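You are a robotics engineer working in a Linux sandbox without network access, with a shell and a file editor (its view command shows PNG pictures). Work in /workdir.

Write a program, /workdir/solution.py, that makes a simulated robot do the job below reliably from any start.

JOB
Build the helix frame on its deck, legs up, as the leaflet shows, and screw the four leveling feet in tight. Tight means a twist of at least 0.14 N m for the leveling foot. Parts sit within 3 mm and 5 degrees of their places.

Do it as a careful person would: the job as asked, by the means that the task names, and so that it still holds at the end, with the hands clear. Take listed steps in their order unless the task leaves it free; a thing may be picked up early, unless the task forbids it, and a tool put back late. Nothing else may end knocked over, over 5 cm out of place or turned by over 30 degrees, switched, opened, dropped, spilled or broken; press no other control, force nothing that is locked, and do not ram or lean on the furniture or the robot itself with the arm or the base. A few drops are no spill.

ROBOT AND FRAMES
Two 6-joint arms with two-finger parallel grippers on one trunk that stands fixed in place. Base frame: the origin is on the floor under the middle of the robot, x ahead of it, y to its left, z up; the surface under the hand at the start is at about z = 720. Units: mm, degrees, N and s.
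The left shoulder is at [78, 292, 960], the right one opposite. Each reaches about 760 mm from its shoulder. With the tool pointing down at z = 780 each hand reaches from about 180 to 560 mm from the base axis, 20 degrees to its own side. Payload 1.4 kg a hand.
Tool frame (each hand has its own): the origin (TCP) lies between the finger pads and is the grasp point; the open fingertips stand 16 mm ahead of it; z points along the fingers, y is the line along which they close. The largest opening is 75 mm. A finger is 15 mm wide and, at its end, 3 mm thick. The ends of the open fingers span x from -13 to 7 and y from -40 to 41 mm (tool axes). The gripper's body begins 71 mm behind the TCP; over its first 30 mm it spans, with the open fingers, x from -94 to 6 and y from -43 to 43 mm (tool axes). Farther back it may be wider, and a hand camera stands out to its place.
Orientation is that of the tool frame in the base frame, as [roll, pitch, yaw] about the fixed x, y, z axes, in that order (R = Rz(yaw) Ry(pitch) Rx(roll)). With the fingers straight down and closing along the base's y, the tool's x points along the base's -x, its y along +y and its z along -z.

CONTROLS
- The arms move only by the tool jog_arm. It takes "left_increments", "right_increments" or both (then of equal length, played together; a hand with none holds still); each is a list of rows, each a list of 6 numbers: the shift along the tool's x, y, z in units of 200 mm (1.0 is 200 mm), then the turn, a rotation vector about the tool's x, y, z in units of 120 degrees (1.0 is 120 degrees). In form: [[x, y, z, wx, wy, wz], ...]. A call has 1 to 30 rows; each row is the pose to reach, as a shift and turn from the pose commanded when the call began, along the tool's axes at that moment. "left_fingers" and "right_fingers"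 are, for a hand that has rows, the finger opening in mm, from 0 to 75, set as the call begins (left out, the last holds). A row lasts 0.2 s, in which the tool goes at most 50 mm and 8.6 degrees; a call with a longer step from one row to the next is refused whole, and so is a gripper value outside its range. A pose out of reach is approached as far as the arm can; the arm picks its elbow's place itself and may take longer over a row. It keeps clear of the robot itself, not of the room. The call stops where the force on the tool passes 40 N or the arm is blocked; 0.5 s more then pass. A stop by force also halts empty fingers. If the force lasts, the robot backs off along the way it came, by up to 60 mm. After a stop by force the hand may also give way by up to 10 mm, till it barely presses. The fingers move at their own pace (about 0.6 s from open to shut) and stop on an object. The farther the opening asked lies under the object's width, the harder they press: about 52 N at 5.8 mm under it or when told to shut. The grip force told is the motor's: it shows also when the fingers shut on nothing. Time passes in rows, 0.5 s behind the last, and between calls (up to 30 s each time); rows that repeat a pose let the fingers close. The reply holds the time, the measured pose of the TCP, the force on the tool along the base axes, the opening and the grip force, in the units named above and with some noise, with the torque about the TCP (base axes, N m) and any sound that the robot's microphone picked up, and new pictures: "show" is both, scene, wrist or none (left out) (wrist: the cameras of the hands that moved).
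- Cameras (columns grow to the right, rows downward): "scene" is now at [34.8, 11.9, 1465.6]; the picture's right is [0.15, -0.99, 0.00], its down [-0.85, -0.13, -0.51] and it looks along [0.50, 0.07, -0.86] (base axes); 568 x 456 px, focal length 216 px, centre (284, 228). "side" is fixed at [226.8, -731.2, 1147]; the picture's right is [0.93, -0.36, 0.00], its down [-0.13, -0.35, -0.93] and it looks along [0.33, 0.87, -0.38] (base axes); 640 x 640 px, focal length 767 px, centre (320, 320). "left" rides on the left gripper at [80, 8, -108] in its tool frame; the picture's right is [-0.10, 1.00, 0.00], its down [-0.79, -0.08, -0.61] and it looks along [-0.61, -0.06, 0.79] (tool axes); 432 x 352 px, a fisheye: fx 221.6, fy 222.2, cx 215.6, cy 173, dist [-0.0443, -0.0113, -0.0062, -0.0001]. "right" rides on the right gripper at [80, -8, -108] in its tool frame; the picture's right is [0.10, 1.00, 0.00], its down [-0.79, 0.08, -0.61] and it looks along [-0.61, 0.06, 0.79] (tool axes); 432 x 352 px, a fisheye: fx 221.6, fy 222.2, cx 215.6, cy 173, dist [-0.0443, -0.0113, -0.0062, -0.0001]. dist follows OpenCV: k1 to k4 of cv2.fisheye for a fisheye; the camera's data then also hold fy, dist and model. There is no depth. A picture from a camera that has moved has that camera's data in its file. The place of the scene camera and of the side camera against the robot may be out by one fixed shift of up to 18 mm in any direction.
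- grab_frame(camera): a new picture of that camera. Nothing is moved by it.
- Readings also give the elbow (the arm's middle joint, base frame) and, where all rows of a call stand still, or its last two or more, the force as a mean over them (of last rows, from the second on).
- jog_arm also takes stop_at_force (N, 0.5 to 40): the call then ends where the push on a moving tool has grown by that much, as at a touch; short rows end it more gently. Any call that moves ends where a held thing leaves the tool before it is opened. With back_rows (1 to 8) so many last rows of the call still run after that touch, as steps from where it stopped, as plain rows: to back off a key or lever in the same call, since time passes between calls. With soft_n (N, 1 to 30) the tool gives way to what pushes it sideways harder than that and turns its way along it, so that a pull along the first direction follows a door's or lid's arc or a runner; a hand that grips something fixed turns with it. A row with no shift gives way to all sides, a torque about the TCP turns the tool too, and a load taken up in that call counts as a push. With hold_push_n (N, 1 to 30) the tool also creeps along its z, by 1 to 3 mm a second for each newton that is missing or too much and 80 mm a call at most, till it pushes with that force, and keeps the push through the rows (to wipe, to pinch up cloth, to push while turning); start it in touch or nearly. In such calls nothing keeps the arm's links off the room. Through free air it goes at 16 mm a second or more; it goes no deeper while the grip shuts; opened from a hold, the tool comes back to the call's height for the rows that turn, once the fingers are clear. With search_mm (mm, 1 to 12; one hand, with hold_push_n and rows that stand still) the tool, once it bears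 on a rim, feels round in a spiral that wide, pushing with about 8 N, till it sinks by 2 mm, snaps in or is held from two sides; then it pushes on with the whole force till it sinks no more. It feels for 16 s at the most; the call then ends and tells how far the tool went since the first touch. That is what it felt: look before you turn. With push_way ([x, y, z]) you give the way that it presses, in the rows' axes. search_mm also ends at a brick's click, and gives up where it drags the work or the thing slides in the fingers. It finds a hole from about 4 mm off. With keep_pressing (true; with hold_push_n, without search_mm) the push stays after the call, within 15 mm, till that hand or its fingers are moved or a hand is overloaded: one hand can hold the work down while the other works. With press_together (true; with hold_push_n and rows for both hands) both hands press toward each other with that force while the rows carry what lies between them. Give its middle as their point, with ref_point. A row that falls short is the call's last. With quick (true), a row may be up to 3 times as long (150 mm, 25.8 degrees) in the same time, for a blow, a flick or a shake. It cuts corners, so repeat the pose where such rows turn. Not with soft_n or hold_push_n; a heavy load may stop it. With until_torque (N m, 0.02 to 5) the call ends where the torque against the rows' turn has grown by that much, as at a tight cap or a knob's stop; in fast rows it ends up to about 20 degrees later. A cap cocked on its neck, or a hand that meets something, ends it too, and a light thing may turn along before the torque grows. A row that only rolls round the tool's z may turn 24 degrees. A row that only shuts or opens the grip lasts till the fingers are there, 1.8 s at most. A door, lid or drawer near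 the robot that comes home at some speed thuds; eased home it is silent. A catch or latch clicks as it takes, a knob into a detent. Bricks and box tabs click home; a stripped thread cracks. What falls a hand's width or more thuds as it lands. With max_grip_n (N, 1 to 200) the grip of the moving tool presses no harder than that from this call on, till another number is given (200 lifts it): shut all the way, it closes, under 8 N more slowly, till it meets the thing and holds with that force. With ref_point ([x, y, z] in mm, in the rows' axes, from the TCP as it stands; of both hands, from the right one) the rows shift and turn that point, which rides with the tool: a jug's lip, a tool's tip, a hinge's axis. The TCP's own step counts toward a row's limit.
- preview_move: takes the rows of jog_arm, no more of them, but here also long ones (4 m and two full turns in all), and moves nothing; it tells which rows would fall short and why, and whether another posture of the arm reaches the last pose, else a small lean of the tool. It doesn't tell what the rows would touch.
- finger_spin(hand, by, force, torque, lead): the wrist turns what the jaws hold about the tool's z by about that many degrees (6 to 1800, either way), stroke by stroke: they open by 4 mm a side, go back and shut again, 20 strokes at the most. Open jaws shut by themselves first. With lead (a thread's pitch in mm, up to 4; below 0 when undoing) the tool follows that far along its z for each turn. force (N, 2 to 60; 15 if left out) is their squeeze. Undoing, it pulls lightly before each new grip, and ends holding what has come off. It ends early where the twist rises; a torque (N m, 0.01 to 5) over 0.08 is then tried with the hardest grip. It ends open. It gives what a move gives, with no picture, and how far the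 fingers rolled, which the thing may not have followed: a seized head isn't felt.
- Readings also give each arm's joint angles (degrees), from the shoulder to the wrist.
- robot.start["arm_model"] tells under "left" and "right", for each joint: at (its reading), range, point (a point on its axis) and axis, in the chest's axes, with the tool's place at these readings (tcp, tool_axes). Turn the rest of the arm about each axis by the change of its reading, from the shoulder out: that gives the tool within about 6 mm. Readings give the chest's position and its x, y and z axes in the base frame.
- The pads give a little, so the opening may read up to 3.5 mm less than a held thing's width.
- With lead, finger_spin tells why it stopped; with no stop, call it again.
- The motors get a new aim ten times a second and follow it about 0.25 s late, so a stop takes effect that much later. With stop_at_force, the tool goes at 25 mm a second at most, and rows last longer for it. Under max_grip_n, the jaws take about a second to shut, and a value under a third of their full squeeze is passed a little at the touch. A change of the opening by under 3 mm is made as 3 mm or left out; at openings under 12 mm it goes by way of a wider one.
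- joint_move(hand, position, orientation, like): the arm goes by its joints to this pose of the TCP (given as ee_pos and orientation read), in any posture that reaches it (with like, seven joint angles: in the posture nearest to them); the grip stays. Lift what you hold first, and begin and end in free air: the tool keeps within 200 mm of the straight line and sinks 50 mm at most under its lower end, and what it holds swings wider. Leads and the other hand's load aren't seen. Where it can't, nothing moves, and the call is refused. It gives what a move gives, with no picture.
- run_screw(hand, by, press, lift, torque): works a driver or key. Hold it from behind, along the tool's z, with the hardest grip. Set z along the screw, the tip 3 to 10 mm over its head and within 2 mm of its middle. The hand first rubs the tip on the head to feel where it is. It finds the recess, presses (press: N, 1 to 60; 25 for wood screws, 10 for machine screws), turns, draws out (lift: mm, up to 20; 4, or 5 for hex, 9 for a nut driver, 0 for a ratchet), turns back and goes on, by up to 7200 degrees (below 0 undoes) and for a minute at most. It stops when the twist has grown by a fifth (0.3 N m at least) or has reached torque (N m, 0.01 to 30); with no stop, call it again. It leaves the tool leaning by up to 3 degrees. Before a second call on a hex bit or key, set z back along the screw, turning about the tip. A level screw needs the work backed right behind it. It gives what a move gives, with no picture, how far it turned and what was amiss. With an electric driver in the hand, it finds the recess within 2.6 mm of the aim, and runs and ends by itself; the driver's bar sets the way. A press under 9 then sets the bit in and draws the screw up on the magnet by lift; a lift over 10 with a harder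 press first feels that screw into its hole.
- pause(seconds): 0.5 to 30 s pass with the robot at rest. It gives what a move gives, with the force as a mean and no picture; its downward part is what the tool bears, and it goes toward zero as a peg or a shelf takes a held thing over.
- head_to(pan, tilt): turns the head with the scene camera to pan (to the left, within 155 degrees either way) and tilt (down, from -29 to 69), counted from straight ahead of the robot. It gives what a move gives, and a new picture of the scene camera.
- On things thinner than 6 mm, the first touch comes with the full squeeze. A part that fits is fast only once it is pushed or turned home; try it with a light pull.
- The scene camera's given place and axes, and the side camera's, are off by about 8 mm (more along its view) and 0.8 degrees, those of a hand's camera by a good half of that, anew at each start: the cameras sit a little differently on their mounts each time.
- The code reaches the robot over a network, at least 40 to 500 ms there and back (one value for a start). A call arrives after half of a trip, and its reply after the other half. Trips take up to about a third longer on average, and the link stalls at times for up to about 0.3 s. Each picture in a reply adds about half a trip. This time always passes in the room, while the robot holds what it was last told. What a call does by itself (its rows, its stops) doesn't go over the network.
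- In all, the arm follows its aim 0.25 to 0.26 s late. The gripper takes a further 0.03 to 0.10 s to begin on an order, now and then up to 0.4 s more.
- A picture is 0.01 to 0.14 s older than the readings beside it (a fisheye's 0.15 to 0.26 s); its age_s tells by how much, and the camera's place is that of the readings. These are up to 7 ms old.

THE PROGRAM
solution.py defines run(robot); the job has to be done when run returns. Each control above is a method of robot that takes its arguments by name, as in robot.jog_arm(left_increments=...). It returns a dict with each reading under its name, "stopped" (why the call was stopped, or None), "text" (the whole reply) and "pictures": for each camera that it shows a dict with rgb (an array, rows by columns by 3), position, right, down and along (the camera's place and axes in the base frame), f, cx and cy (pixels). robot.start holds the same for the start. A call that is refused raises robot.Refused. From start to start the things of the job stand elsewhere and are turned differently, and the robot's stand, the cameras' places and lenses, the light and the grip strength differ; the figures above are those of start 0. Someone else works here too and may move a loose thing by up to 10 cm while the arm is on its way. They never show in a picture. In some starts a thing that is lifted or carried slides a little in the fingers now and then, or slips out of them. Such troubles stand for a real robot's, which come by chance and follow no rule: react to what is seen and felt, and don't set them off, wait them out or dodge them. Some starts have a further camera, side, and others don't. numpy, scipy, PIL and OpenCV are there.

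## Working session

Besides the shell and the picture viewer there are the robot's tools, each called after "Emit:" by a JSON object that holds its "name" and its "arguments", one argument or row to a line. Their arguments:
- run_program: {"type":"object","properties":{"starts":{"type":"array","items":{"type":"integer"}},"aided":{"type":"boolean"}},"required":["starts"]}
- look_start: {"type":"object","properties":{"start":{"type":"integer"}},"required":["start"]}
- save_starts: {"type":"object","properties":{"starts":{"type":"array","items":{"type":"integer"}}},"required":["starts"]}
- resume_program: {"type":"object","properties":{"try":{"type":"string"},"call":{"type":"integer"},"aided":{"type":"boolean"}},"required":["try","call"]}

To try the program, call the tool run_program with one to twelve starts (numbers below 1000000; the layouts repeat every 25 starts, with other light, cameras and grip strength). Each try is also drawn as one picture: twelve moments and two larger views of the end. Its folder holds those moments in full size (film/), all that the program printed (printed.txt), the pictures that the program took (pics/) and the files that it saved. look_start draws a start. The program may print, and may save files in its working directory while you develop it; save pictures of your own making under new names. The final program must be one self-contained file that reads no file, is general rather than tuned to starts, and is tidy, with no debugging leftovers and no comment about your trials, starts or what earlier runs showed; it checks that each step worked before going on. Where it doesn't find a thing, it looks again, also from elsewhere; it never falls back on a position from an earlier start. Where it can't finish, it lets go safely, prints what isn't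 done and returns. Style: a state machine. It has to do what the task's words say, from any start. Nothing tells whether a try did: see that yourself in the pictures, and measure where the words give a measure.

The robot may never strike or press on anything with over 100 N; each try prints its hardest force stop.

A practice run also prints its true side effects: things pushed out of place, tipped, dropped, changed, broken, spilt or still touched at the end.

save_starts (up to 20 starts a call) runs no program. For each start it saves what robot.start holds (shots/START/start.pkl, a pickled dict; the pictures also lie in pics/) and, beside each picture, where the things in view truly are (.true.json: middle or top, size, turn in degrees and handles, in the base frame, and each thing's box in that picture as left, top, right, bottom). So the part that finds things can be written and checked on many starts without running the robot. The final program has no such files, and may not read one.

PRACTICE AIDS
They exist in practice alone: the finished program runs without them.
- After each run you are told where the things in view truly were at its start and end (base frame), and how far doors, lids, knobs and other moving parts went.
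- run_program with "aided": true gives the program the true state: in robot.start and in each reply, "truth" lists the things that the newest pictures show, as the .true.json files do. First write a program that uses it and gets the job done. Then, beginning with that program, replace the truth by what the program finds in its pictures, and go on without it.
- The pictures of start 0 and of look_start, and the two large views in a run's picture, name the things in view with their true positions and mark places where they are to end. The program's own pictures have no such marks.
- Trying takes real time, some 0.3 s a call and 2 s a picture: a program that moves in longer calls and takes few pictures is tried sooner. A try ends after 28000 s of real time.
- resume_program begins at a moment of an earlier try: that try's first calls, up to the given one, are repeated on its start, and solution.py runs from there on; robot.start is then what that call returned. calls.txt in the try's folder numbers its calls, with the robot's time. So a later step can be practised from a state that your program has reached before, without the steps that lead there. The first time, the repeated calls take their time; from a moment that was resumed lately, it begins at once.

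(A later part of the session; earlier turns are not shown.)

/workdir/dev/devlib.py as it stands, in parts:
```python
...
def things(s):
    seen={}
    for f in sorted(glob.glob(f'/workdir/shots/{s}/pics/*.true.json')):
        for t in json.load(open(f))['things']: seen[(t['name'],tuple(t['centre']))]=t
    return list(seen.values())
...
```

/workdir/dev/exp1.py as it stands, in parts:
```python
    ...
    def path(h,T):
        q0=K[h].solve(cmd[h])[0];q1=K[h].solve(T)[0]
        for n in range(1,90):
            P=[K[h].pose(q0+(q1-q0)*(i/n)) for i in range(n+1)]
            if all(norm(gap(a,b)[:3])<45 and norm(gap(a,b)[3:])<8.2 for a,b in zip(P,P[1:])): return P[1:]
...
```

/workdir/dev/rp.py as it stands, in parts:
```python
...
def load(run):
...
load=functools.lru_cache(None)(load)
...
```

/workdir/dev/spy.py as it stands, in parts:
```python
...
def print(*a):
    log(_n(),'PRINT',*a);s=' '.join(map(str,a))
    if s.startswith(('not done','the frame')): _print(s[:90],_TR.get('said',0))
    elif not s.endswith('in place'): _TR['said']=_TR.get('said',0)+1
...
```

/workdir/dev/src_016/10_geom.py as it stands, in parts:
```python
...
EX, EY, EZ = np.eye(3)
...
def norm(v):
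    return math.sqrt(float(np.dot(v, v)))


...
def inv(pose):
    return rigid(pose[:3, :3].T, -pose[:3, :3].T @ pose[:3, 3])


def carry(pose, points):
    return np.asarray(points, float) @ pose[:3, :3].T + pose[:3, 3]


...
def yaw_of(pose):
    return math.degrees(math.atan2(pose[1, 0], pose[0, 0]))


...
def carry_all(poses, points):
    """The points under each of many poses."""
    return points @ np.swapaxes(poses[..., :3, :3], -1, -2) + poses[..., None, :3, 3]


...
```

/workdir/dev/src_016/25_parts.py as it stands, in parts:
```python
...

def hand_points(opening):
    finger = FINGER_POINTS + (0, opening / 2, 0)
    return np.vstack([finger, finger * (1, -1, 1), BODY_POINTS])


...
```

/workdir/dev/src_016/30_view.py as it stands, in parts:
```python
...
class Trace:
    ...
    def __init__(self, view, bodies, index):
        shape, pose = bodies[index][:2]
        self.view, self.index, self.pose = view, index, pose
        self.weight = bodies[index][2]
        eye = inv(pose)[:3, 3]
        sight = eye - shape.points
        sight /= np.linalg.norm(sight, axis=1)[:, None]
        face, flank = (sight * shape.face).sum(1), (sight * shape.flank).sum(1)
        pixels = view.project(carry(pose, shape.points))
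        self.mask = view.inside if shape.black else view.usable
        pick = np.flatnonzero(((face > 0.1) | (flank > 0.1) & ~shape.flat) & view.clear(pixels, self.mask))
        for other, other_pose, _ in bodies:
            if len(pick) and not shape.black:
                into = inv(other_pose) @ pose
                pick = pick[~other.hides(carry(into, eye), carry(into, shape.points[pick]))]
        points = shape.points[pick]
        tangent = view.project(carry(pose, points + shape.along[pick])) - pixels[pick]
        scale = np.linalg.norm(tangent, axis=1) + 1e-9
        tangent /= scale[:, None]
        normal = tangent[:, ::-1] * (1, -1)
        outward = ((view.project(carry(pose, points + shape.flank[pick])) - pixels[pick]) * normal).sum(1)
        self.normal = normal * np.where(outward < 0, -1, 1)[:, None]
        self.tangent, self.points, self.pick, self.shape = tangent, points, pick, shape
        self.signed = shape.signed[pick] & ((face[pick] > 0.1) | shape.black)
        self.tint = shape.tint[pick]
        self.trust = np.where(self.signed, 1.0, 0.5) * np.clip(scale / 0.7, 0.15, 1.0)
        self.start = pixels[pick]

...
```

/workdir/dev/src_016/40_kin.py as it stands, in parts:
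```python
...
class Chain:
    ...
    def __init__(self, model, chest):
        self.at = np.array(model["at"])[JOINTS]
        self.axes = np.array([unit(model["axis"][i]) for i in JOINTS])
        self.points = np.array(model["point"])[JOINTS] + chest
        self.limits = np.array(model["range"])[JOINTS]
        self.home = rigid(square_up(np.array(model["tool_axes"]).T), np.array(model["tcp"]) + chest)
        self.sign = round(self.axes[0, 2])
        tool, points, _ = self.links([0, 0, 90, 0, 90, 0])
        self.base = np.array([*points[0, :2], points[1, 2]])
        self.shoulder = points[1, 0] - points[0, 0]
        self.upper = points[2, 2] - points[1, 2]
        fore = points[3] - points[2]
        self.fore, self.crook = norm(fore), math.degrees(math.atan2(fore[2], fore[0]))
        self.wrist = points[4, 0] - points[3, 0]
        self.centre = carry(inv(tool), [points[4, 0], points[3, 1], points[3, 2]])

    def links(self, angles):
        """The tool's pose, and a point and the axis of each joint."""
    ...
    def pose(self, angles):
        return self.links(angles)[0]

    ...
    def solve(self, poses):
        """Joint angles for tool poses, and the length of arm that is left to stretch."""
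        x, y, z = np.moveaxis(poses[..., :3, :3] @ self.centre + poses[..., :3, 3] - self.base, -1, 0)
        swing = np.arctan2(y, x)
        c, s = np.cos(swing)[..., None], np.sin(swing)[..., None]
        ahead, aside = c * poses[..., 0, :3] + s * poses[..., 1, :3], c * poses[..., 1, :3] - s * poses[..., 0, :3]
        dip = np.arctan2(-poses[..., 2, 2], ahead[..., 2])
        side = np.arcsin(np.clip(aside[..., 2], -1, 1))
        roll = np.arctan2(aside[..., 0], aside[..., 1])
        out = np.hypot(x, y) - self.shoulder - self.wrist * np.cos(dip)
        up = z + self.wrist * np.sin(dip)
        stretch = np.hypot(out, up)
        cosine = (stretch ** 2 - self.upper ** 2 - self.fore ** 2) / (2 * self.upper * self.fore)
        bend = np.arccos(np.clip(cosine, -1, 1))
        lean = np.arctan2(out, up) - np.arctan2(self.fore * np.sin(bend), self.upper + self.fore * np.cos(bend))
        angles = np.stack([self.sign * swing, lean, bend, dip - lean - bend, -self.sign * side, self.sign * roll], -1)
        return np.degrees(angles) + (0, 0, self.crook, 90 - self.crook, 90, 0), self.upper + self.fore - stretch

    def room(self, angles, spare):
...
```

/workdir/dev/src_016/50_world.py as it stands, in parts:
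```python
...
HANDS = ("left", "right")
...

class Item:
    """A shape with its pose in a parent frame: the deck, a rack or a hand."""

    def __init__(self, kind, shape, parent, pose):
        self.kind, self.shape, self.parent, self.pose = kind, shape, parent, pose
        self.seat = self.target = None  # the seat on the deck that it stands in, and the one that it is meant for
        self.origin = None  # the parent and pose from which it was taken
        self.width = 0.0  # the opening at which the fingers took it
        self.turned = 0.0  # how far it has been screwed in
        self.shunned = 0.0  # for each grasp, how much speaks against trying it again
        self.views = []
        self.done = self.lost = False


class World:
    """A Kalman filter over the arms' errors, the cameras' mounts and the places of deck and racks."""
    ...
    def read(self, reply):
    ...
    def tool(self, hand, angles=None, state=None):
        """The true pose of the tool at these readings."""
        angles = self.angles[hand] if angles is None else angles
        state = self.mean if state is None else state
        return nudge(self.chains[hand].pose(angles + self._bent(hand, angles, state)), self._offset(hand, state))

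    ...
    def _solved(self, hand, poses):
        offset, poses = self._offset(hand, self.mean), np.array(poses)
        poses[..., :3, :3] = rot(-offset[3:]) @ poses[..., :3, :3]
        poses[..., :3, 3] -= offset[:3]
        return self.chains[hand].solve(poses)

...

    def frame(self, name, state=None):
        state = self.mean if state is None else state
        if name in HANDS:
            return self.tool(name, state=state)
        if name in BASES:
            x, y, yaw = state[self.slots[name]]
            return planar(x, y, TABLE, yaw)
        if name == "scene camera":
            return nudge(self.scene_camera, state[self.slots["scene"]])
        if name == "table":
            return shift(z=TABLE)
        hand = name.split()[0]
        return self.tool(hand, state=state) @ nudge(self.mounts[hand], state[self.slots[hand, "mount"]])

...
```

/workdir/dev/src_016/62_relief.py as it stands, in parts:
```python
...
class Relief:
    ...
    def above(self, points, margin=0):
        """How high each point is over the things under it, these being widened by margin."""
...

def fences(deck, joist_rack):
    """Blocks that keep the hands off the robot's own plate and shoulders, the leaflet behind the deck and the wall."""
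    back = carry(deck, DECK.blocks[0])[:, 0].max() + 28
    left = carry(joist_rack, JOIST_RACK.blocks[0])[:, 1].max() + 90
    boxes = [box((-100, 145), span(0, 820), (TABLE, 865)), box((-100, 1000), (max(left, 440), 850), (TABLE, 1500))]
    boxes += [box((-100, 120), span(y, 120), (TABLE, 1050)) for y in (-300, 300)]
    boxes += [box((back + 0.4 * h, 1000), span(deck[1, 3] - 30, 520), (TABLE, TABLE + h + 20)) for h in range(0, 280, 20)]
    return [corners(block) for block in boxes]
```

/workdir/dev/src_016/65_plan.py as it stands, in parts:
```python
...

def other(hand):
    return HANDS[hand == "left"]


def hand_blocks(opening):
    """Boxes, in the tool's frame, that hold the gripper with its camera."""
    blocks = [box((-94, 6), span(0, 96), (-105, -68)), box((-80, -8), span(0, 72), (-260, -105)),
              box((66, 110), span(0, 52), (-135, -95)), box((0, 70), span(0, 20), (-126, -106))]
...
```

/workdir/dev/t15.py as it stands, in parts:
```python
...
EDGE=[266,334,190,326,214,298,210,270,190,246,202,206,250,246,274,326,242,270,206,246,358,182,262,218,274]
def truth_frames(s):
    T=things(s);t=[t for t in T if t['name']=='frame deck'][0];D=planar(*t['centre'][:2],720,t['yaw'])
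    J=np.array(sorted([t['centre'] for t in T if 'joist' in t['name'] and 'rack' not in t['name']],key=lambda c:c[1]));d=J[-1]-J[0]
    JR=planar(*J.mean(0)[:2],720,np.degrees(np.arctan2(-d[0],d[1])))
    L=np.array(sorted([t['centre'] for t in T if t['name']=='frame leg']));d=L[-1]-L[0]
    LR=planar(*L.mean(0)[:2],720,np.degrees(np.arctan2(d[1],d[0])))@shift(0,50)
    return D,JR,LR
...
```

```bash
cd /workdir/dev && cat devlib.py rp.py t15.py build.py rec.py; ls; ls ../runs | tail -30
```

```text
import glob, json, pickle, os, sys
def source(skip=()):
    return '\n\n'.join(open(f).read() for f in sorted(glob.glob('/workdir/dev/src/*.py')) if os.path.basename(f)[:2] not in skip)
for _f in sorted(glob.glob('/workdir/dev/src/*.py')):
    exec(compile(open(_f).read(),_f,'exec'))
np.set_printoptions(precision=2,suppress=True,linewidth=170)
def loadpic(base):
    p=json.load(open(base+'.json')); p['rgb']=cv2.imread(base+'.png')[:,:,::-1].copy(); return p
def things(s):
    seen={}
    for f in sorted(glob.glob(f'/workdir/shots/{s}/pics/*.true.json')):
        for t in json.load(open(f))['things']: seen[(t['name'],tuple(t['centre']))]=t
    return list(seen.values())
def overlay(fit,v=0,sc=2):
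    view=fit.views[v]
    im=cv2.resize(view.rgb[:,:,::-1],None,fx=sc,fy=sc,interpolation=cv2.INTER_CUBIC).copy()
    scene=fit.layout(fit.x)
    for k,t in fit.traces:
        if k!=v: continue
        uv=view.project(carry(scene[v][t.index][1],t.points))
        for p,g in zip(uv,t.good):
            c=np.rint((p+0.5)*sc-0.5).astype(int)
            cv2.circle(im,(int(c[0]),int(c[1])),1,(0,200,0) if g else (255,0,255),-1)
    return im
def sheet(ims,cols,path='/tmp/a.png'):
    h=max(i.shape[0] for i in ims);w=max(i.shape[1] for i in ims)
    out=np.zeros((h*(-(-len(ims)//cols)),w*cols,3),np.uint8)
    for k,i in enumerate(ims): out[k//cols*h:k//cols*h+i.shape[0],k%cols*w:k%cols*w+i.shape[1]]=i
    cv2.imwrite(path,out)
def records(run):
    import glob
    d=run if os.path.isdir(str(run)) else glob.glob(f'/workdir/runs/{run}*')[0]
    out=[];f=open(d+'/rec.pkl','rb')
    while True:
        try: n,k,r=pickle.load(f)
        except Exception: break
        for p in (r.get('pictures') or {}).values(): p['rgb']=cv2.imdecode(p['rgb'],1)
        out.append((n,k,r))
    return out
"""replays a run with its own solution.py and stores the state before every observe in RUN/obs.pkl;
   load(run) gives (R, obs); state(R,o) rebuilds a World of the present source for one of them."""
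from devlib import *
import copy
class Done(Exception): pass
class Fake:
    class Refused(Exception): pass
    def __init__(s,R): s.R=R;s.start=R[0][2];s.n=0
    def __getattr__(s,name):
        def call(**k):
            s.n+=1
            if s.n>=len(s.R) or s.R[s.n][0]!=name: raise Done(f'{s.n} {name}')
            return dict(s.R[s.n][2])
        return call
def rundir(run): return run if os.path.isdir(str(run)) else glob.glob(f'/workdir/runs/{run}')[0]
def make(run):
    d=rundir(run);R=records(d);g={'OFFLINE':True,'__name__':'sol'};exec(compile(open(d+'/solution.py').read(),'sol','exec'),g)
    g['log']=lambda *a:None;g['_print']=lambda *a:None;robot=Fake(R);obs=[];W=g['World'];oo=W.observe;ov=W.view
    def view(self,reply,camera):
        v=ov(self,reply,camera);v.call=next(i for i in range(robot.n,-1,-1) if camera in (R[i][2].get('pictures') or {}) and R[i][2]['pictures'][camera] is reply['pictures'][camera]);return v
    def observe(self,views,free=None,wide=False):
        obs.append(dict(n=robot.n,mean=self.mean.copy(),cov=self.cov.copy(),angles=dict(self.angles),openings=dict(self.openings),wide=wide,
            items=[(i.kind,i.parent,i.pose.copy(),i.seat,i.lost) for i in self.items],views=[(v.camera,v.call) for v in views],
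            free={self.items.index(i):s for i,s in (free or {}).items()},scene=self.scene_camera))
        return oo(self,views,free,wide)
    W.observe=observe;W.view=view
    try: g['run'](robot)
    except Done as e: print('replay ended',e)
    pickle.dump(obs,open(d+'/obs.pkl','wb'))
def load(run):
    d=rundir(run)
    if os.path.exists(d+'/obs.stream'):
        O=[];f=open(d+'/obs.stream','rb')
        while True:
            try: O.append(pickle.load(f));O[-1]['cov']=O[-1]['cov'].astype(float)
            except Exception: return records(d),O
    if not os.path.exists(d+'/obs.pkl'): make(run)
    return records(d),pickle.load(open(d+'/obs.pkl','rb'))
def state(R,o):
    W=World(R[0][2]);W.mean,W.cov,W.angles,W.openings,W.scene_camera=o['mean'].copy(),o['cov'].copy(),dict(o['angles']),dict(o['openings']),o['scene']
    for k,p,pose,seat,lost in o['items']:
        sh=DECK if k=='deck' else {'joist rack':JOIST_RACK,'leg rack':LEG_RACK}[p] if k=='rack' else KINDS[k].shape
        it=Item(k,sh,p,pose.copy());it.seat,it.lost=seat,lost;W.items.append(it)
    return W,[W.view(R[c][2],cam) for cam,c in o['views']],{W.items[i]:s for i,s in o['free'].items()}
def redo(R,o):
    W,V,F=state(R,o);old=W.accept(W.measure(V,F,o['wide']));return W,old,F
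load=functools.lru_cache(None)(load)
def show(pairs,sc=2,cols=3,crop=None):
    ims=[]
    for run,n in [(r,n) for r,ns in pairs for n in ns]:
        R,O=load(run)
        o=next(o for o in O if o['n']==n);W,V,F=state(R,o)
        keep={i:i.pose for i in F};fit=W.measure(V,F,o['wide'])
        for i,p in keep.items(): i.pose=p
        im=overlay(fit,0,sc)
        if crop and F:
            i=list(F)[0];c=(V[0].pixels(carry(W.pose(i),(0,0,-25 if i.kind=='leg' else 0)))*sc).astype(int);im=cv2.getRectSubPix(im,(crop,crop),(float(c[0]),float(c[1])))
        cv2.putText(im,str(n),(5,20),0,.7,(0,255,255),2);ims.append(im)
    sheet(ims,cols)
if __name__=='__main__':
    for r in sys.argv[1:]: make(r)
from devlib import *
import time
EDGE=[266,334,190,326,214,298,210,270,190,246,202,206,250,246,274,326,242,270,206,246,358,182,262,218,274]
def truth_frames(s):
    T=things(s);t=[t for t in T if t['name']=='frame deck'][0];D=planar(*t['centre'][:2],720,t['yaw'])
    J=np.array(sorted([t['centre'] for t in T if 'joist' in t['name'] and 'rack' not in t['name']],key=lambda c:c[1]));d=J[-1]-J[0]
    JR=planar(*J.mean(0)[:2],720,np.degrees(np.arctan2(-d[0],d[1])))
    L=np.array(sorted([t['centre'] for t in T if t['name']=='frame leg']));d=L[-1]-L[0]
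    LR=planar(*L.mean(0)[:2],720,np.degrees(np.arctan2(d[1],d[0])))@shift(0,50)
    return D,JR,LR
def true_feet(s):
    LR=truth_frames(s)[2];out=[];fit=pickle.load(open('/workdir/dev/feet_fit.pkl','rb'))
    for k,t in enumerate(t for t in things(s) if 'foot' in t['name']):
        y=carry(inv(LR),t['centre'])[1];d=fit[s,k][:3,2]*(1,1,0) if (s,k) in fit else np.array([.2,1 if y>50 else -1,0])
        a=np.radians(t['tilt']);out.append(aligned(shift(*t['centre']),LR[:3,:3]@(unit(d)*np.sin(a)+EZ*np.cos(a)))@shift(z=6))
    return out
def setup(s,dx=0,dy=0):
    W=World(pickle.load(open(f'/workdir/shots/{s}/start.pkl','rb')));D,JR,LR=truth_frames(s)
    W.place('deck',shift(dx,dy)@D);W.place('joist rack',JR);W.place('leg rack',LR)
    W.items=[Item('deck',DECK,'deck',np.eye(4)),Item('rack',JOIST_RACK,'joist rack',np.eye(4)),Item('rack',LEG_RACK,'leg rack',np.eye(4))]
    W.items+=[Item(k,KINDS[k].shape,'joist rack',b) for k,b in JOIST_BERTHS]+[Item('leg',LEG,'leg rack',b) for b in LEG_BERTHS]
    for t in things(s):
        if 'foot' in t['name']:
            P=planar(*t['centre'],t['yaw']*1.0)@turn(y=t['tilt'])
            W.items.append(Item('foot',FOOT,'table',shift(z=-TABLE)@P@shift(z=6 if t['tilt']!=48 else 3)))
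    P=Planner(W);P.fences=fences(D,JR);return W,P,D
def simulate(W,P):
    out=[]
    for name,kind in KINDS.items():
        parts=[i for i in W.items if i.kind==name];seats=list(range(len(kind.seats)));txt=''
        while parts:
            r=P.next_route(parts,seats)
            if r is None: txt+=f' FAIL{len(parts)}';break
            txt+=f" {r.hand[0].upper()}{'p' if r.passed else 'r' if r.stop!=r.seat else ''}{r.score:.0f}"
            r.part.parent,r.part.pose='deck',kind.seats[r.seat];parts.remove(r.part);seats.remove(r.seat)
        out.append(txt)
    return '|'.join(out)
def strokes(W):
    out=[]
    for S in KINDS['foot'].seats:
        T=np.array([W.frame('deck')@S@head_grasp(y,0) for y in range(0,360,10)])
        out.append(max((W.room(h,T)>7).sum()*10 for h in HANDS))
    return out
if __name__=='__main__':
  for s in map(int,sys.argv[1:]):
    D=truth_frames(s)[0];dx=min(0,max(EDGE[s]+105,370)-D[0,3]);t=time.time()
    W,P,D=setup(s,dx);print(s,D[:2,3].round(),int(dx),simulate(W,P),strokes(W),round(time.time()-t))
import sys,glob,os
skip=('90',) if len(sys.argv)>1 and not os.environ.get('MAIN') else ()
parts=[open(f).read().strip('\n') for f in sorted(glob.glob('/workdir/dev/src/*.py')) if os.path.basename(f)[:2] not in skip]
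parts+=[open(f).read().strip('\n') for f in sys.argv[1:]]
open('/workdir/solution.py','w').write('\n\n\n'.join(parts)+'\n')
compile(open('/workdir/solution.py').read(),'solution.py','exec')
import pickle as _pk, time as _tm
class Recorder:
    """dev only: logs every call and reply"""
    def __init__(self, robot):
        self._r=robot; self.start=robot.start; self.Refused=robot.Refused; self.f=open('rec.pkl','wb'); self.n=0
        _pk.dump(('start',{},self.slim(robot.start)),self.f); self.f.flush()
    def slim(self,r):
        r=dict(r)
        if r.get('pictures'):
            r['pictures']={c:dict(p,rgb=cv2.imencode('.png',np.ascontiguousarray(p['rgb']))[1]) for c,p in r['pictures'].items()}
        return r
    def __getattr__(self,name):
        def call(**k):
            r=getattr(self._r,name)(**k); self.n+=1
            _pk.dump((name,k,self.slim(r)),self.f); self.f.flush(); return r
        return call
_LOG=open('log.txt','a') if not globals().get('OFFLINE') else None
def log(*a):
    np.set_printoptions(precision=2,suppress=True,linewidth=200)
    _LOG.write(" ".join(map(str,a))+"\n");_LOG.flush()
aims.py
build.py
cam0.py
camdata.pkl
devlib.py
dims.py
e1.py
e2.py
e3.py
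e4.py
e5.py
e6.py
exp1.py
exp2.py
exp20.py
exp3.py
exp4.py
exp5.py
exp6.py
exp7.py
exp8.py
exp9.py
expbase.py
fb.pkl
fb.py
fb2.py
fb2_0.pkl
fb2_1.pkl
feet_fit.pkl
hb.pkl
hb.py
hb2.py
kin.py
kin0.py
mk.sh
mock.py
mounts.pkl
pc.py
pv.py
rec.py
replay.py
rp.py
spy.py
src
src_016
sub.py
t1.py
t10.py
t11.py
t12.py
t13.py
t14.py
t15.py
t16.py
t17.py
t18.py
t19.py
t2.py
t20.py
t21.py
t22.py
t23.py
t24.py
t25.py
t26.py
t27.py
t28.py
t29.py
t3.py
t30.py
t31.py
t32.py
t4.py
t5.py
t6.py
t7.py
t8.py
t9.py
tf.py
v1.py
011_start30
011_start32
011_start33
011_start35
011_start41
011_start42
011_start48
012_start0
012_start11
012_start18
012_start6
013_start0
013_start11
013_start6
014_start11
014_start6
015_start11
016_start51
016_start52
016_start53
016_start54
016_start55
016_start57
016_start58
016_start60
016_start67
016_start70
016_start72
016_start75
017_start0
```

```bash
cd /workdir/dev && cat fb.py fb2.py; echo ------; cat hb.py hb2.py; echo -----; cat exp20.py; echo ----; cat tf.py pc.py pv.py
```

```text
"""builds the feet benchmark: every find_feet event of run 016 -> views, relief, true feet"""
from rp import *
import re
def true_at(R,n0,n1,W,name='leveling foot'):
    seen={};dk=None
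    for n in range(0,n1+1):
        for t in (R[n][2].get('truth') or []) if R[n][2].get('pictures') else []:
            if t['name']=='frame deck': dk=t
            if n>=n0 and t['name']==name: seen[tuple(np.round(np.array(t['centre'])/6))]=t
    D=planar(*dk['centre'][:2],720,dk['yaw']);E=W.frame('deck')
    if abs(wrap(yaw_of(D)-yaw_of(E)))>90: D=D@turn(z=180)
    return [(carry(E@inv(D),t['centre']),t['tilt']) for t in seen.values()]
if __name__=='__main__':
    out=[]
    for d in sorted(glob.glob('/workdir/runs/016_start*')):
        R,O=load(d);L=open(d+'/log.txt').read().split('\n');st=[(int(l.split()[0]),l.split()[2]) for l in L if ' == ' in l[:10]]
        ev=[(a,b) for (a,s),(b,_) in zip(st,st[1:]) if s=='find_feet'][:4]
        for a,b in ev:
            os_=[o for o in O if a<o['n']<=b];V=[]
            for o in os_:
                W,fit,F=redo(R,o);V+=[(o['views'][0],fit.views[0].pose,o)]
            P=Planner(W);loose=[i for i in W.items if i.kind=='foot' and i.seat is None]
            blocks=[bl for i in W.items if i not in loose and i.parent not in HANDS and not i.lost for bl in carry(W.pose(i),i.shape.blocks)]
            out.append(dict(run=d,n=a,views=V,blocks=blocks,true=true_at(R,a+1,b,W),rack=W.frame('leg rack'),deck=W.frame('deck')))
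            print(d[-7:],a,len(V),[(np.round(c).tolist(),t) for c,t in out[-1]['true']],flush=True)
        load.cache_clear()
    pickle.dump(out,open('fb.pkl','wb'))
"""candidates of the feet benchmark"""
from rp import *
import time
B=pickle.load(open('fb.pkl','rb'));rec=functools.lru_cache(1)(records)
def views_of(e):
    R=rec(e['run']);V=[]
    for (cam,c),pose,o in e['views']:
        W,v,F=state(R,o);v[0].pose=pose;V+=v[:1]
    return V
def crop(v,P,w=60,sc=2):
    c=v.pixels(P[:3,3]);s=v.focal[0]/norm(P[:3,3]-v.pose[:3,3]);n=int(w*s)
    im=cv2.resize(cv2.getRectSubPix(np.ascontiguousarray(v.rgb[:,:,::-1]),(n,n),(float(c[0]),float(c[1]))),(96,96),interpolation=cv2.INTER_CUBIC);return im
if __name__=='__main__':
    out=[]
    for k,e in enumerate(B):
        if k%2!=int(sys.argv[1]): continue
        V=views_of(e);relief=Relief(e['blocks']);spots=np.dstack([GRID,np.full(GRID.shape[:2],TABLE)])
        region=(abs(carry(inv(e['rack']),spots)[...,:2]-(0,30))<(260,260)).all(-1)
        found=[fit_lying_foot(V,relief,s,5) for s in dark_spots(V,region,20)];got=set()
        for P,sc in sorted(found,key=lambda f:-f[1]):
            if P is None: continue
            c=carry(P,(0,0,-6));d=[norm(c-t[0]) for t in e['true']];j=int(np.argmin(d));ok=d[j]<12
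            tilt=np.degrees(np.arccos(P[2,2].clip(-1,1)))
            if ok and j in got: continue
            if ok: got.add(j)
            if ok or sc>0.6: out.append(dict(k=k,P=P,sc=sc,ok=ok,d=d[j],tilt=tilt,tt=e['true'][j][1],ims=[crop(v,P) for v in V[:4]],each=[float(p.score(P[None,:3,3],P[None,:3,2])[0]/max(p.seen,.01)) if p.seen>.3 else None for p in (Patch(v,P[:3,3]) for v in V)]))
        for j,t in enumerate(e['true']):
            if j not in got and t[0][2]<800: print('missed',k,e['run'][-7:],e['n'],t)
    pickle.dump(out,open(f'fb2_{sys.argv[1]}.pkl','wb'))
------
"""benchmark of held feet (own camera)"""
from rp import *
from fb import true_at
out=[]
for d in sorted(glob.glob('/workdir/runs/016_start*')):
    R,O=load(d);last=-9
    for o in O:
        h=o['views'][0][0]
        if h in HANDS and any(k=='foot' and p==h for k,p,*_ in o['items']) and o['n']>last+0 and len(o['views'])==1:
            W,fit,F=redo(R,o);foot=W.held(h);c=o['views'][0][1];T=true_at(R,c,c,W)
            if not T or not fit.sound: continue
            t=min(T,key=lambda t:norm(t[0]-W.pose(foot)[:3,3]));last=o['n'];v=fit.views[0]
            if norm(t[0]-W.pose(foot)[:3,3])<16: out.append(dict(run=d[-2:],n=c,view=v,pose=W.pose(foot),tool=W.tool(h),true=t,opening=W.openings[h]))
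    load.cache_clear()
pickle.dump(out,open('hb.pkl','wb'));print(len(out),collections.Counter(o['run'] for o in out))
from devlib import *
import devlib
H=[h for h in pickle.load(open('hb.pkl','rb')) if h['opening']>20 and h['true'][1]<8]
print(len(H))
for r,hi,lo,pad in ((15,5,-5,11.2),(14.6,5,-5,11.2),(14.6,4,-5,11.2),(14.6,3.5,-6,11.2),(15,3.5,-6,11.2),(15,3,-5,11.2),(15,3,-6.5,11.2),(15,3,-5,12)):
    devlib.HEAD_RADIUS,devlib.RIM_HIGH,devlib.RIM_LOW,devlib.PAD_RADIUS=r,hi,lo,pad;E=[]
    for h in H[::2]:
        c=h['true'][0]+6*EZ;P=shift(*c);sp=2.5*np.eye(3)
        f,s=fit_foot([h['view']],c,EZ,sp,np.radians(3*np.eye(3)),near(P,sp*3,6));sight=unit(c-h['view'].pose[:3,3]);a=h['tool'][:3,1];u=np.cross(sight,a)
        e=f[:3,3]-c;E.append([e@sight,e@a,e@u,s,np.degrees(f[:3,2]@np.cross(a,EZ))])
    E=np.array(E);print(r,hi,lo,pad,E.mean(0),E.std(0))
-----
def run(robot):
    J=Job(Recorder2(robot));W=J.world;J.begin()
    J.planner.fences=[corners(box((-100,145),span(0,820),(TABLE,865))),corners(box((100,900),span(0,1200),(TABLE,840)))];W.items=[]
    foot=Item('foot',FOOT,'table',np.eye(4))
    for tg,tt,yaw in ((0,0,0),(0,30,0),(0,30,180),(0,0,90)):
        given=down((0,0,-HEAD/2-7),0,180+tg)@shift(1,0,-13);gotten=turn(z=yaw)@head_grasp(0,tt)
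        place=J.planner.meeting(foot,'right',given,gotten)
        if place is None: log('no meeting',tg,tt,yaw);continue
        log('case',tg,tt,yaw,_f(place[:3,3]),_f((place@given)[:3,:3].T),_f((place@gotten)[:3,:3].T))
        J.travel('right',place@given,8);J.travel('left',place@gotten@shift(z=-55),46)
        for back in (55,30,15,0):
            t=_TR['clock'];g=place@gotten@shift(z=-back);J.arms['left'].settle(g,show=back in(30,0))
            log(_n(),back,'dt %.1f'%(_TR['clock']-t),_f(gap(J.arms['left'].tool,g)),_f(gap(J.arms['right'].tool,place@given)))
        J.view('right');J.view('scene')
        J.arms['left'].slide(place@gotten@shift(z=-60));J.park('left');J.park('right')
    _print('done')
----
"""python3 tf.py RUN first last : true feet over calls"""
from rp import *
R=records(rundir(sys.argv[1] if '_' in sys.argv[1] else '016_start'+sys.argv[1]));a,b=int(sys.argv[2]),int(sys.argv[3]);last=[]
name=sys.argv[4] if len(sys.argv)>4 else 'leveling foot'
known=[]
for n in range(a,min(b+1,len(R))):
    tr=R[n][2].get('truth')
    if not tr or not R[n][2].get('pictures'): continue
    for t in tr:
        if t['name']==name:
            k=(tuple(np.round(t['centre']).astype(int)),t['tilt'],round(t['yaw']))
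            if not any(norm(np.subtract(k[0],q[0]))<2 and abs(k[1]-q[1])<3 for q in known): known.append(k);print(n,R[n][0],*[int(v) for v in k[0]],'tilt',k[1],'yaw',k[2])
"""python3 pc.py RUN:call[:cx,cy] ... [-w size] [-s scale] [-c cols] crops of raw pictures"""
from devlib import *
a=sys.argv[1:];o={'-w':140,'-s':3,'-c':4}
for k in o:
    if k in a: i=a.index(k);o[k]=float(a[i+1]);del a[i:i+2]
if os.path.exists('/tmp/a.png'): os.remove('/tmp/a.png')
ims=[];rec=functools.lru_cache(None)(records)
for x in a:
    r,n,*c=x.split(':');R=rec('/workdir/runs/'+(r if '_' in r else '016_start'+r))
    for cam,p in R[int(n)][2]['pictures'].items():
        cx,cy=map(float,c[0].split(',')) if c else (214,140)
        im=cv2.resize(cv2.getRectSubPix(np.ascontiguousarray(p['rgb'][:,:,::-1]),(int(o['-w']),)*2,(cx,cy)),None,fx=o['-s'],fy=o['-s'],interpolation=cv2.INTER_CUBIC);cv2.putText(im,x,(5,20),0,.7,(0,255,255),2);ims.append(im)
sheet(ims,int(o['-c']))
"""python3 pv.py RUN calls... [-s scale] [-c cols]: raw pictures of those calls"""
from devlib import *
a=sys.argv[1:];sc=1.;cols=4
if '-s' in a: i=a.index('-s');sc=float(a[i+1]);del a[i:i+2]
if '-c' in a: i=a.index('-c');cols=int(a[i+1]);del a[i:i+2]
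if os.path.exists('/tmp/a.png'): os.remove('/tmp/a.png')
ims=[]
for x in a:
    if 'start' in x: R=records('/workdir/runs/'+x);continue
    for c,p in R[int(x)][2]['pictures'].items():
        im=cv2.resize(p['rgb'][:,:,::-1],None,fx=sc,fy=sc,interpolation=cv2.INTER_CUBIC).copy();cv2.putText(im,x+c[0],(5,20),0,.7,(0,255,255),2);ims.append(im)
sheet(ims,cols)
```

View /workdir/start0/pics/000_scene.png

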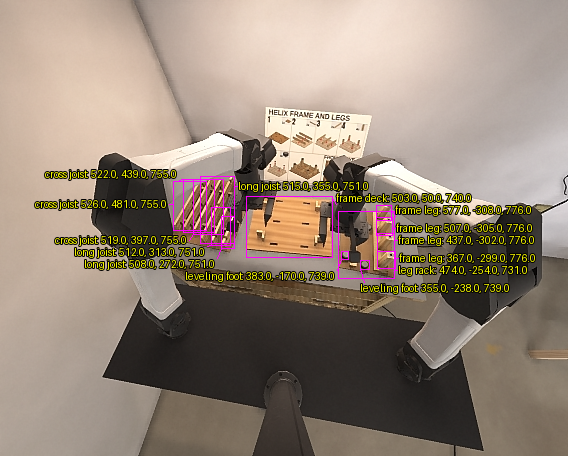

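```bash
cd /workdir/runs; for d in 016_start*; do echo "## $d $(grep -c 'in place' $d/log.txt) placed; last: $(grep '==' $d/log.txt | tail -1)"; grep -E "PRINT|  ! " $d/log.txt | grep -v "in place" | cut -c1-110 | awk '{k=$0; sub(/^[0-9]+ /,"",k); if(k!=p) print; p=k}' | head -9; done
```

```text
## 016_start51 10 placed; last: 304 == finish t=1061 
84 PRINT the cross joist is laid down to be taken anew
214 PRINT the foot is laid down to be taken anew
249 PRINT the foot is hard to see
252 PRINT the foot lies otherwise than thought
255 PRINT the foot is hard to see
262 PRINT the foot is not where it was
276 PRINT the foot lies otherwise than thought
282 PRINT the fingers missed the foot
294 PRINT the foot is laid down to be taken anew
## 016_start52 2 placed; last: 193 == finish t=502 
18 PRINT the fingers missed the long joist
27   ! jog_arm stopped in row 5 (right hand): the held thing left the tool; the commanded pose is now the meas
27 PRINT the long joist has slipped out of the fingers
73 PRINT no long joist can be taken
194 PRINT not done: 1 x long joist, 3 x cross joist, 4 x leg, 4 x foot
## 016_start53 13 placed; last: 677 == finish t=2232 
28 PRINT the long joist is laid down to be taken anew
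93 PRINT the cross joist is laid down to be taken anew
217 PRINT the foot lies otherwise than thought
222 PRINT the fingers missed the foot
224 PRINT the foot is hard to see
225 PRINT the foot lies otherwise than thought
430 PRINT the foot is hard to see
435 PRINT the fingers missed the foot
436 PRINT the foot lies otherwise than thought
## 016_start54 14 placed; last: 514 == finish t=1576 
73 PRINT the cross joist is laid down to be taken anew
193 PRINT the foot is laid down to be taken anew
203 PRINT the fingers missed the foot
212 PRINT the foot is laid down to be taken anew
434 PRINT no foot can be taken
515 PRINT the frame is built and its feet are tight
## 016_start55 2 placed; last: 166 == finish t=501 
63 PRINT the long joist isn't home
69 PRINT the long joist has slid in the fingers
80 PRINT the long joist isn't home
86 PRINT the long joist has slid in the fingers
92   ! jog_arm stopped in row 3 (left hand): the held thing left the tool; the commanded pose is now the measu
92 PRINT the long joist has slipped out of the fingers
106 PRINT no long joist can be taken
167 PRINT not done: 1 x long joist, 3 x cross joist, 4 x leg, 4 x foot
## 016_start57 10 placed; last: 226 == finish t=866 
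192 PRINT the foot is laid down to be taken anew
198 PRINT the foot is hard to see
205 PRINT the fingers missed the foot
212 PRINT the foot lies otherwise than thought
214 PRINT the foot is hard to see
217 PRINT the foot lies otherwise than thought
222 PRINT the fingers missed the foot
223 PRINT the foot lies otherwise than thought
225 PRINT the foot is hard to see
## 016_start58 2 placed; last: 315 == finish t=1089 
65 PRINT the long joist isn't home
71 PRINT the long joist has slid in the fingers
93 PRINT the long joist didn't go home
315 PRINT the long joist is laid down to be taken anew
316 PRINT not done: 1 x long joist, 3 x cross joist, 4 x leg, 4 x foot
## 016_start60 10 placed; last: 294 == finish t=1072 
42 PRINT the long joist lies otherwise than thought
68 PRINT the long joist didn't go home
70 PRINT the long joist has slid in the fingers
221 PRINT the foot is laid down to be taken anew
240 PRINT the foot lies otherwise than thought
247 PRINT the fingers missed the foot
266 PRINT the foot lies otherwise than thought
274 PRINT the fingers missed the foot
284 PRINT the foot is laid down to be taken anew
## 016_start67 10 placed; last: 298 == finish t=1061 
67 PRINT the long joist isn't home
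74 PRINT the long joist has slid in the fingers
96 PRINT the cross joist is laid down to be taken anew
222   ! jog_arm stopped in row 3 (right hand): the held thing left the tool; the commanded pose is now the mea
224 PRINT the fingers missed the foot
229 PRINT the foot is not where it was
254 PRINT the foot is laid down to be taken anew
265 PRINT the fingers missed the foot
274 PRINT the foot is hard to see
## 016_start70 10 placed; last: 594 == finish t=1469 
28 PRINT the long joist is laid down to be taken anew
33 PRINT the long joist can't be seated as it lies in the fingers
33 PRINT the long joist can't be handed over
38 PRINT the long joist is laid down to be taken anew
99 PRINT the cross joist is laid down to be taken anew
544   ! jog_arm stopped in row 2 (left hand): the held thing left the tool; the commanded pose is now the meas
546 PRINT the fingers are off the foot
594 PRINT the foot doesn't get tight
595 PRINT not done: 4 x foot
## 016_start72 10 placed; last: 388 == finish t=1377 
69 PRINT the long joist isn't home
76 PRINT the long joist has slid in the fingers
97 PRINT the cross joist is laid down to be taken anew
224 PRINT the foot lies otherwise than thought
234 PRINT the foot is laid down to be taken anew
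240 PRINT the foot is hard to see
246 PRINT the fingers missed the foot
257 PRINT the foot lies otherwise than thought
260 PRINT the foot is not where it was
## 016_start75 14 placed; last: 522 == finish t=1400 
124 PRINT the leg is laid down to be taken anew
430 PRINT no foot can be taken
523 PRINT the frame is built and its feet are tight
```

```bash
cd /workdir/dev; python3 - <<'E'
from devlib import *
import t15
for s in range(25):
    D,JR,LR=t15.truth_frames(s)
    F=[t for t in things(s) if 'foot' in t['name']]
    print(s,D[:2,3].round(),round(yaw_of(D)),'edge',t15.EDGE[s],'LR',LR[:2,3].round(),round(yaw_of(LR)),[(tuple(int(v) for v in carry(inv(LR),t['centre'])),t['tilt']) for t in F])
E
```

```text
0 [503.  50.] -87 edge 266 LR [ 474. -254.] -2 [((-94, 79, 19), 0), ((-119, 10, 19), 0), ((92, 97, 19), 0), ((44, -2, 19), 0)]
1 [ 538. -117.] -5 edge 334 LR [ 560. -402.] 1 [((5, 14, 19), 0), ((-45, 130, 13), 180), ((26, 95, 19), 0), ((96, -8, 19), 180)]
2 [375. -62.] -178 edge 190 LR [ 360. -367.] -13 [((-108, 88, 19), 0), ((-29, 2, 19), 0), ((103, 14, 21), 94), ((36, 106, 13), 0)]
3 [ 549. -114.] -92 edge 326 LR [ 518. -412.] -1 [((1, 0, 19), 0), ((-89, 7, 19), 0), ((97, 89, 19), 0), ((84, 10, 19), 0)]
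4 [392. -58.] -100 edge 214 LR [ 378. -386.] -5 [((-107, 14, 21), 94), ((-33, 105, 13), 0), ((-53, -9, 19), 180), ((74, 118, 13), 180)]
5 [546.  80.] -90 edge 298 LR [ 489. -274.] 7 [((99, -9, 19), 180), ((87, 107, 13), 0), ((-26, 73, 17), 48), ((-26, 6, 19), 0)]
6 [447.   3.] -91 edge 210 LR [ 417. -299.] -1 [((-86, 0, 19), 0), ((-95, 95, 19), 0), ((118, 109, 13), 0), ((65, 92, 19), 0)]
7 [519. -44.] -88 edge 270 LR [ 470. -355.] 0 [((-37, -5, 19), 0), ((-103, 73, 17), 47), ((25, 23, 19), 0), ((85, 82, 19), 0)]
8 [ 401. -109.] -90 edge 190 LR [ 390. -410.] -9 [((-105, 50, 23), 0), ((-38, -4, 19), 180), ((60, -7, 19), 180), ((78, 107, 13), 0)]
9 [ 469. -111.] -175 edge 246 LR [ 421. -419.] -7 [((13, -2, 19), 0), ((-94, 132, 13), 180), ((-61, 6, 19), 0), ((109, 3, 19), 0)]
10 [ 408. -117.] 8 edge 202 LR [ 370. -408.] -4 [((-99, 80, 19), 0), ((-19, 113, 15), 164), ((55, 15, 19), 0), ((111, 26, 17), 48)]
11 [ 472. -101.] -89 edge 206 LR [ 393. -409.] 10 [((-49, 20, 19), 0), ((22, 78, 19), 0), ((-46, 104, 13), 0), ((83, -3, 19), 0)]
12 [490.   0.] -90 edge 250 LR [ 491. -303.] 7 [((-105, 50, 23), 0), ((-56, 17, 19), 0), ((61, 2, 19), 0), ((-9, 107, 13), 0)]
13 [461. -41.] 172 edge 246 LR [ 502. -363.] 4 [((-99, -9, 19), 180), ((78, 0, 19), 0), ((23, 83, 19), 0), ((80, 98, 19), 0)]
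14 [499.  12.] -92 edge 274 LR [ 438. -307.] 8 [((-76, 4, 21), 94), ((25, 97, 19), 0), ((-50, 91, 19), 0), ((60, 2, 19), 0)]
15 [529. -24.] 171 edge 326 LR [ 517. -312.] 3 [((-13, 98, 19), 0), ((-79, -2, 19), 0), ((-15, 17, 19), 0), ((122, 84, 19), 0)]
16 [480.  -8.] -91 edge 242 LR [ 433. -307.] -5 [((37, 13, 21), 94), ((-24, 78, 19), 0), ((47, 125, 15), 95), ((-24, 5, 19), 0)]
17 [510. -39.] -90 edge 270 LR [ 470. -355.] 0 [((-31, 119, 13), 180), ((-14, -8, 19), 0), ((-118, 148, 13), 180), ((59, 82, 19), 0)]
18 [390.  50.] -90 edge 206 LR [ 381. -260.] 3 [((-105, 20, 19), 0), ((31, 103, 13), 0), ((-18, -4, 19), 0), ((101, 77, 19), 0)]
19 [478. -45.] -92 edge 246 LR [ 512. -369.] -2 [((-104, 50, 23), 0), ((49, 26, 17), 48), ((-115, 105, 13), 0), ((-43, 26, 17), 48)]
20 [ 576. -106.] -89 edge 358 LR [ 548. -421.] 8 [((-18, 105, 13), 0), ((-4, -1, 19), 0), ((34, 50, 23), 0), ((87, 6, 19), 0)]
21 [387. -85.] 171 edge 182 LR [ 363. -423.] 1 [((-57, 97, 19), 0), ((31, 140, 13), 0), ((40, -5, 19), 180), ((128, 5, 19), 0)]
22 [ 523. -149.] -87 edge 262 LR [ 468. -476.] -1 [((-92, 120, 13), 180), ((-101, 9, 19), 0), ((-15, 125, 13), 180), ((111, 14, 19), 0)]
23 [461.  52.] -89 edge 218 LR [ 420. -255.] 0 [((-95, 79, 19), 0), ((58, 26, 17), 48), ((37, 128, 16), 153), ((130, 75, 17), 48)]
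24 [ 492. -150.] -90 edge 274 LR [ 470. -466.] 7 [((-96, -2, 19), 0), ((-103, 50, 23), 0), ((27, -4, 19), 0), ((100, 105, 13), 0)]
```

```bash
cd /workdir/dev && python3 - <<'E'
import re
def sub(path,a,b,count=1):
    s=open(path).read(); assert s.count(a)>=1,(path,a); open(path,'w').write(s.replace(a,b,count))
# --- grazing flanks
sub('src/30_view.py','''        self.trust = np.where(self.signed, 1.0, 0.5) * np.clip(scale / 0.7, 0.15, 1.0)
''','''        sliver = (abs(flank[pick] - 0.03) < 0.04) & ~shape.flat[pick] & (not shape.black)  # its two edges get mixed up
        self.trust = np.where(self.signed, 1.0, 0.5) * np.clip(scale / 0.7, 0.15, 1.0) * np.where(sliver, 0.3, 1.0)
''')
# --- bones
sub('src/40_kin.py','''        return np.degrees(angles) + (0, 0, self.crook, 90 - self.crook, 90, 0), self.upper + self.fore - stretch
''','''        return np.degrees(angles) + self.straight, self.upper + self.fore - stretch

    def bones(self, angles):
        """Where the elbow, the next hinge and the wrist are in each of these postures."""
        angles = np.radians(angles - self.straight)
        swing, slopes = angles[..., :1, None], (angles[..., 1:4].cumsum(-1) + (0, 0, math.pi / 2))[..., None]
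        ahead = np.cos(swing) * EX + self.sign * np.sin(swing) * EY
        steps = (np.sin(slopes) * ahead + np.cos(slopes) * EZ) * [[self.upper], [self.fore], [self.wrist]]
        return self.base + self.shoulder * ahead + steps.cumsum(-2)
''')
sub('src/40_kin.py','''        self.wrist = points[4, 0] - points[3, 0]
''','''        self.wrist = points[4, 0] - points[3, 0]
        self.straight = np.array([0, 0, self.crook, 90 - self.crook, 90, 0])
''')
sub('src/25_parts.py','''

def hand_points(opening):''','''CAMERA = np.array([80.0, 0, -108])
HAND_BALLS = np.array([(-44, 0, -190, 38), (-44, 0, -140, 38), (90, 0, -115, 32), (35, 0, -116, 18),  # middle and radius
                       *((x, y, -80, 36) for x in (-68, -18) for y in (-22, 22)), (-45, 0, -42, 38), (-5, 0, -8, 26)], float)
LIMB_BALLS = np.array([*((1 - t, t, 0) for t in np.linspace(0, 1, 6)), (0, 0, 1)])  # shares of elbow, hinge and wrist
LIMB_RADIUS = 45.0


def hand_points(opening):''')
sub('src/50_world.py','''    def frame(self, name, state=None):''','''    def balls(self, hand, poses):
        """Middles and radii of balls that cover the forearm, the hand and what it holds, at each of these tool poses."""
        held = self.held(hand)
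        extra = carry(held.pose, held.shape.skin[::4]) if held else np.zeros((0, 3))
        bones = self.chains[hand].bones(self._solved(hand, poses)[0]) + self.mean[self.slots[hand, "base"]]
        middles = np.concatenate([LIMB_BALLS @ bones, carry_all(poses, np.vstack([HAND_BALLS[:, :3], extra]))], -2)
        return middles, np.r_[[LIMB_RADIUS] * len(LIMB_BALLS), HAND_BALLS[:, 3], [10] * len(extra)]

    def gaps(self, hand, poses, rivals):
        """The gap between each ball of this arm and each of the other, whose tool is at rivals."""
        (own, radii), (others, other_radii) = self.balls(hand, poses), self.balls(other(hand), rivals)
        return np.linalg.norm(own[..., None, :] - others[..., None, :, :], axis=-1) - radii[:, None] - other_radii

    def frame(self, name, state=None):''')
sub('src/50_world.py','''

class Item:''','''

def other(hand):
    return HANDS[hand == "left"]


class Item:''')
sub('src/50_world.py','''        self.origin = None  # the parent and pose from which it was taken
''','''        self.like = np.eye(4)  # which of its like turns it has in the seat
''')
sub('src/50_world.py','''        self.views = []
        self.done = self.lost = False
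''','''        self.failures = collections.Counter()  # how often, in this grasp, it failed to be seated or handed over
        self.trace = None  # where it was before it got lost
        self.sure, self.done, self.lost = True, False, False
''')
sub('src/62_relief.py','''

def fences(''','''
    def shows(self, eyes, points):
        """Whether nothing stands between eyes and what lies just over these points."""
        rays = eyes - points
        shares = np.geomspace(0.05, 0.7, 24).reshape(-1, *[1] * rays.ndim)
        return self.above(points + 12 * EZ + shares * rays).min(0) > 0


def fences(''')
E
python3 - <<'E'
import sys; sys.path.insert(0,'/workdir/dev')
from devlib import *
W=World(pickle.load(open('/workdir/shots/0/start.pkl','rb')))
for h in HANDS:
    ch=W.chains[h];q=W.angles[h]+(10,5,-8,12,20,30)
    print(ch.links(q)[1][2:5].round(),ch.bones(q).round(),carry(ch.pose(q),ch.centre),ch.centre)
print(W.gaps('left',W.tool('left'),W.tool('right')).min(), W.gaps('left',np.array([W.tool('left')]*3),W.tool('right')).shape)
E
```

```text
[[ 181.  223. 1193.]
 [ 394.   88. 1181.]
 [ 417.   73. 1102.]] [[ 181.  223. 1193.]
 [ 394.   88. 1181.]
 [ 384.   94. 1108.]] [ 383.88   94.28 1108.39] [ -44.09   -0.03 -166.27]
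[[ 155. -211. 1200.]
 [ 339.  -39. 1183.]
 [ 359.  -19. 1104.]] [[ 155. -211. 1200.]
 [ 339.  -39. 1183.]
 [ 331.  -46. 1110.]] [ 330.74  -45.95 1109.83] [ -43.92   -0.04 -166.28]
143.85884210301117 (3, 17, 17)
```

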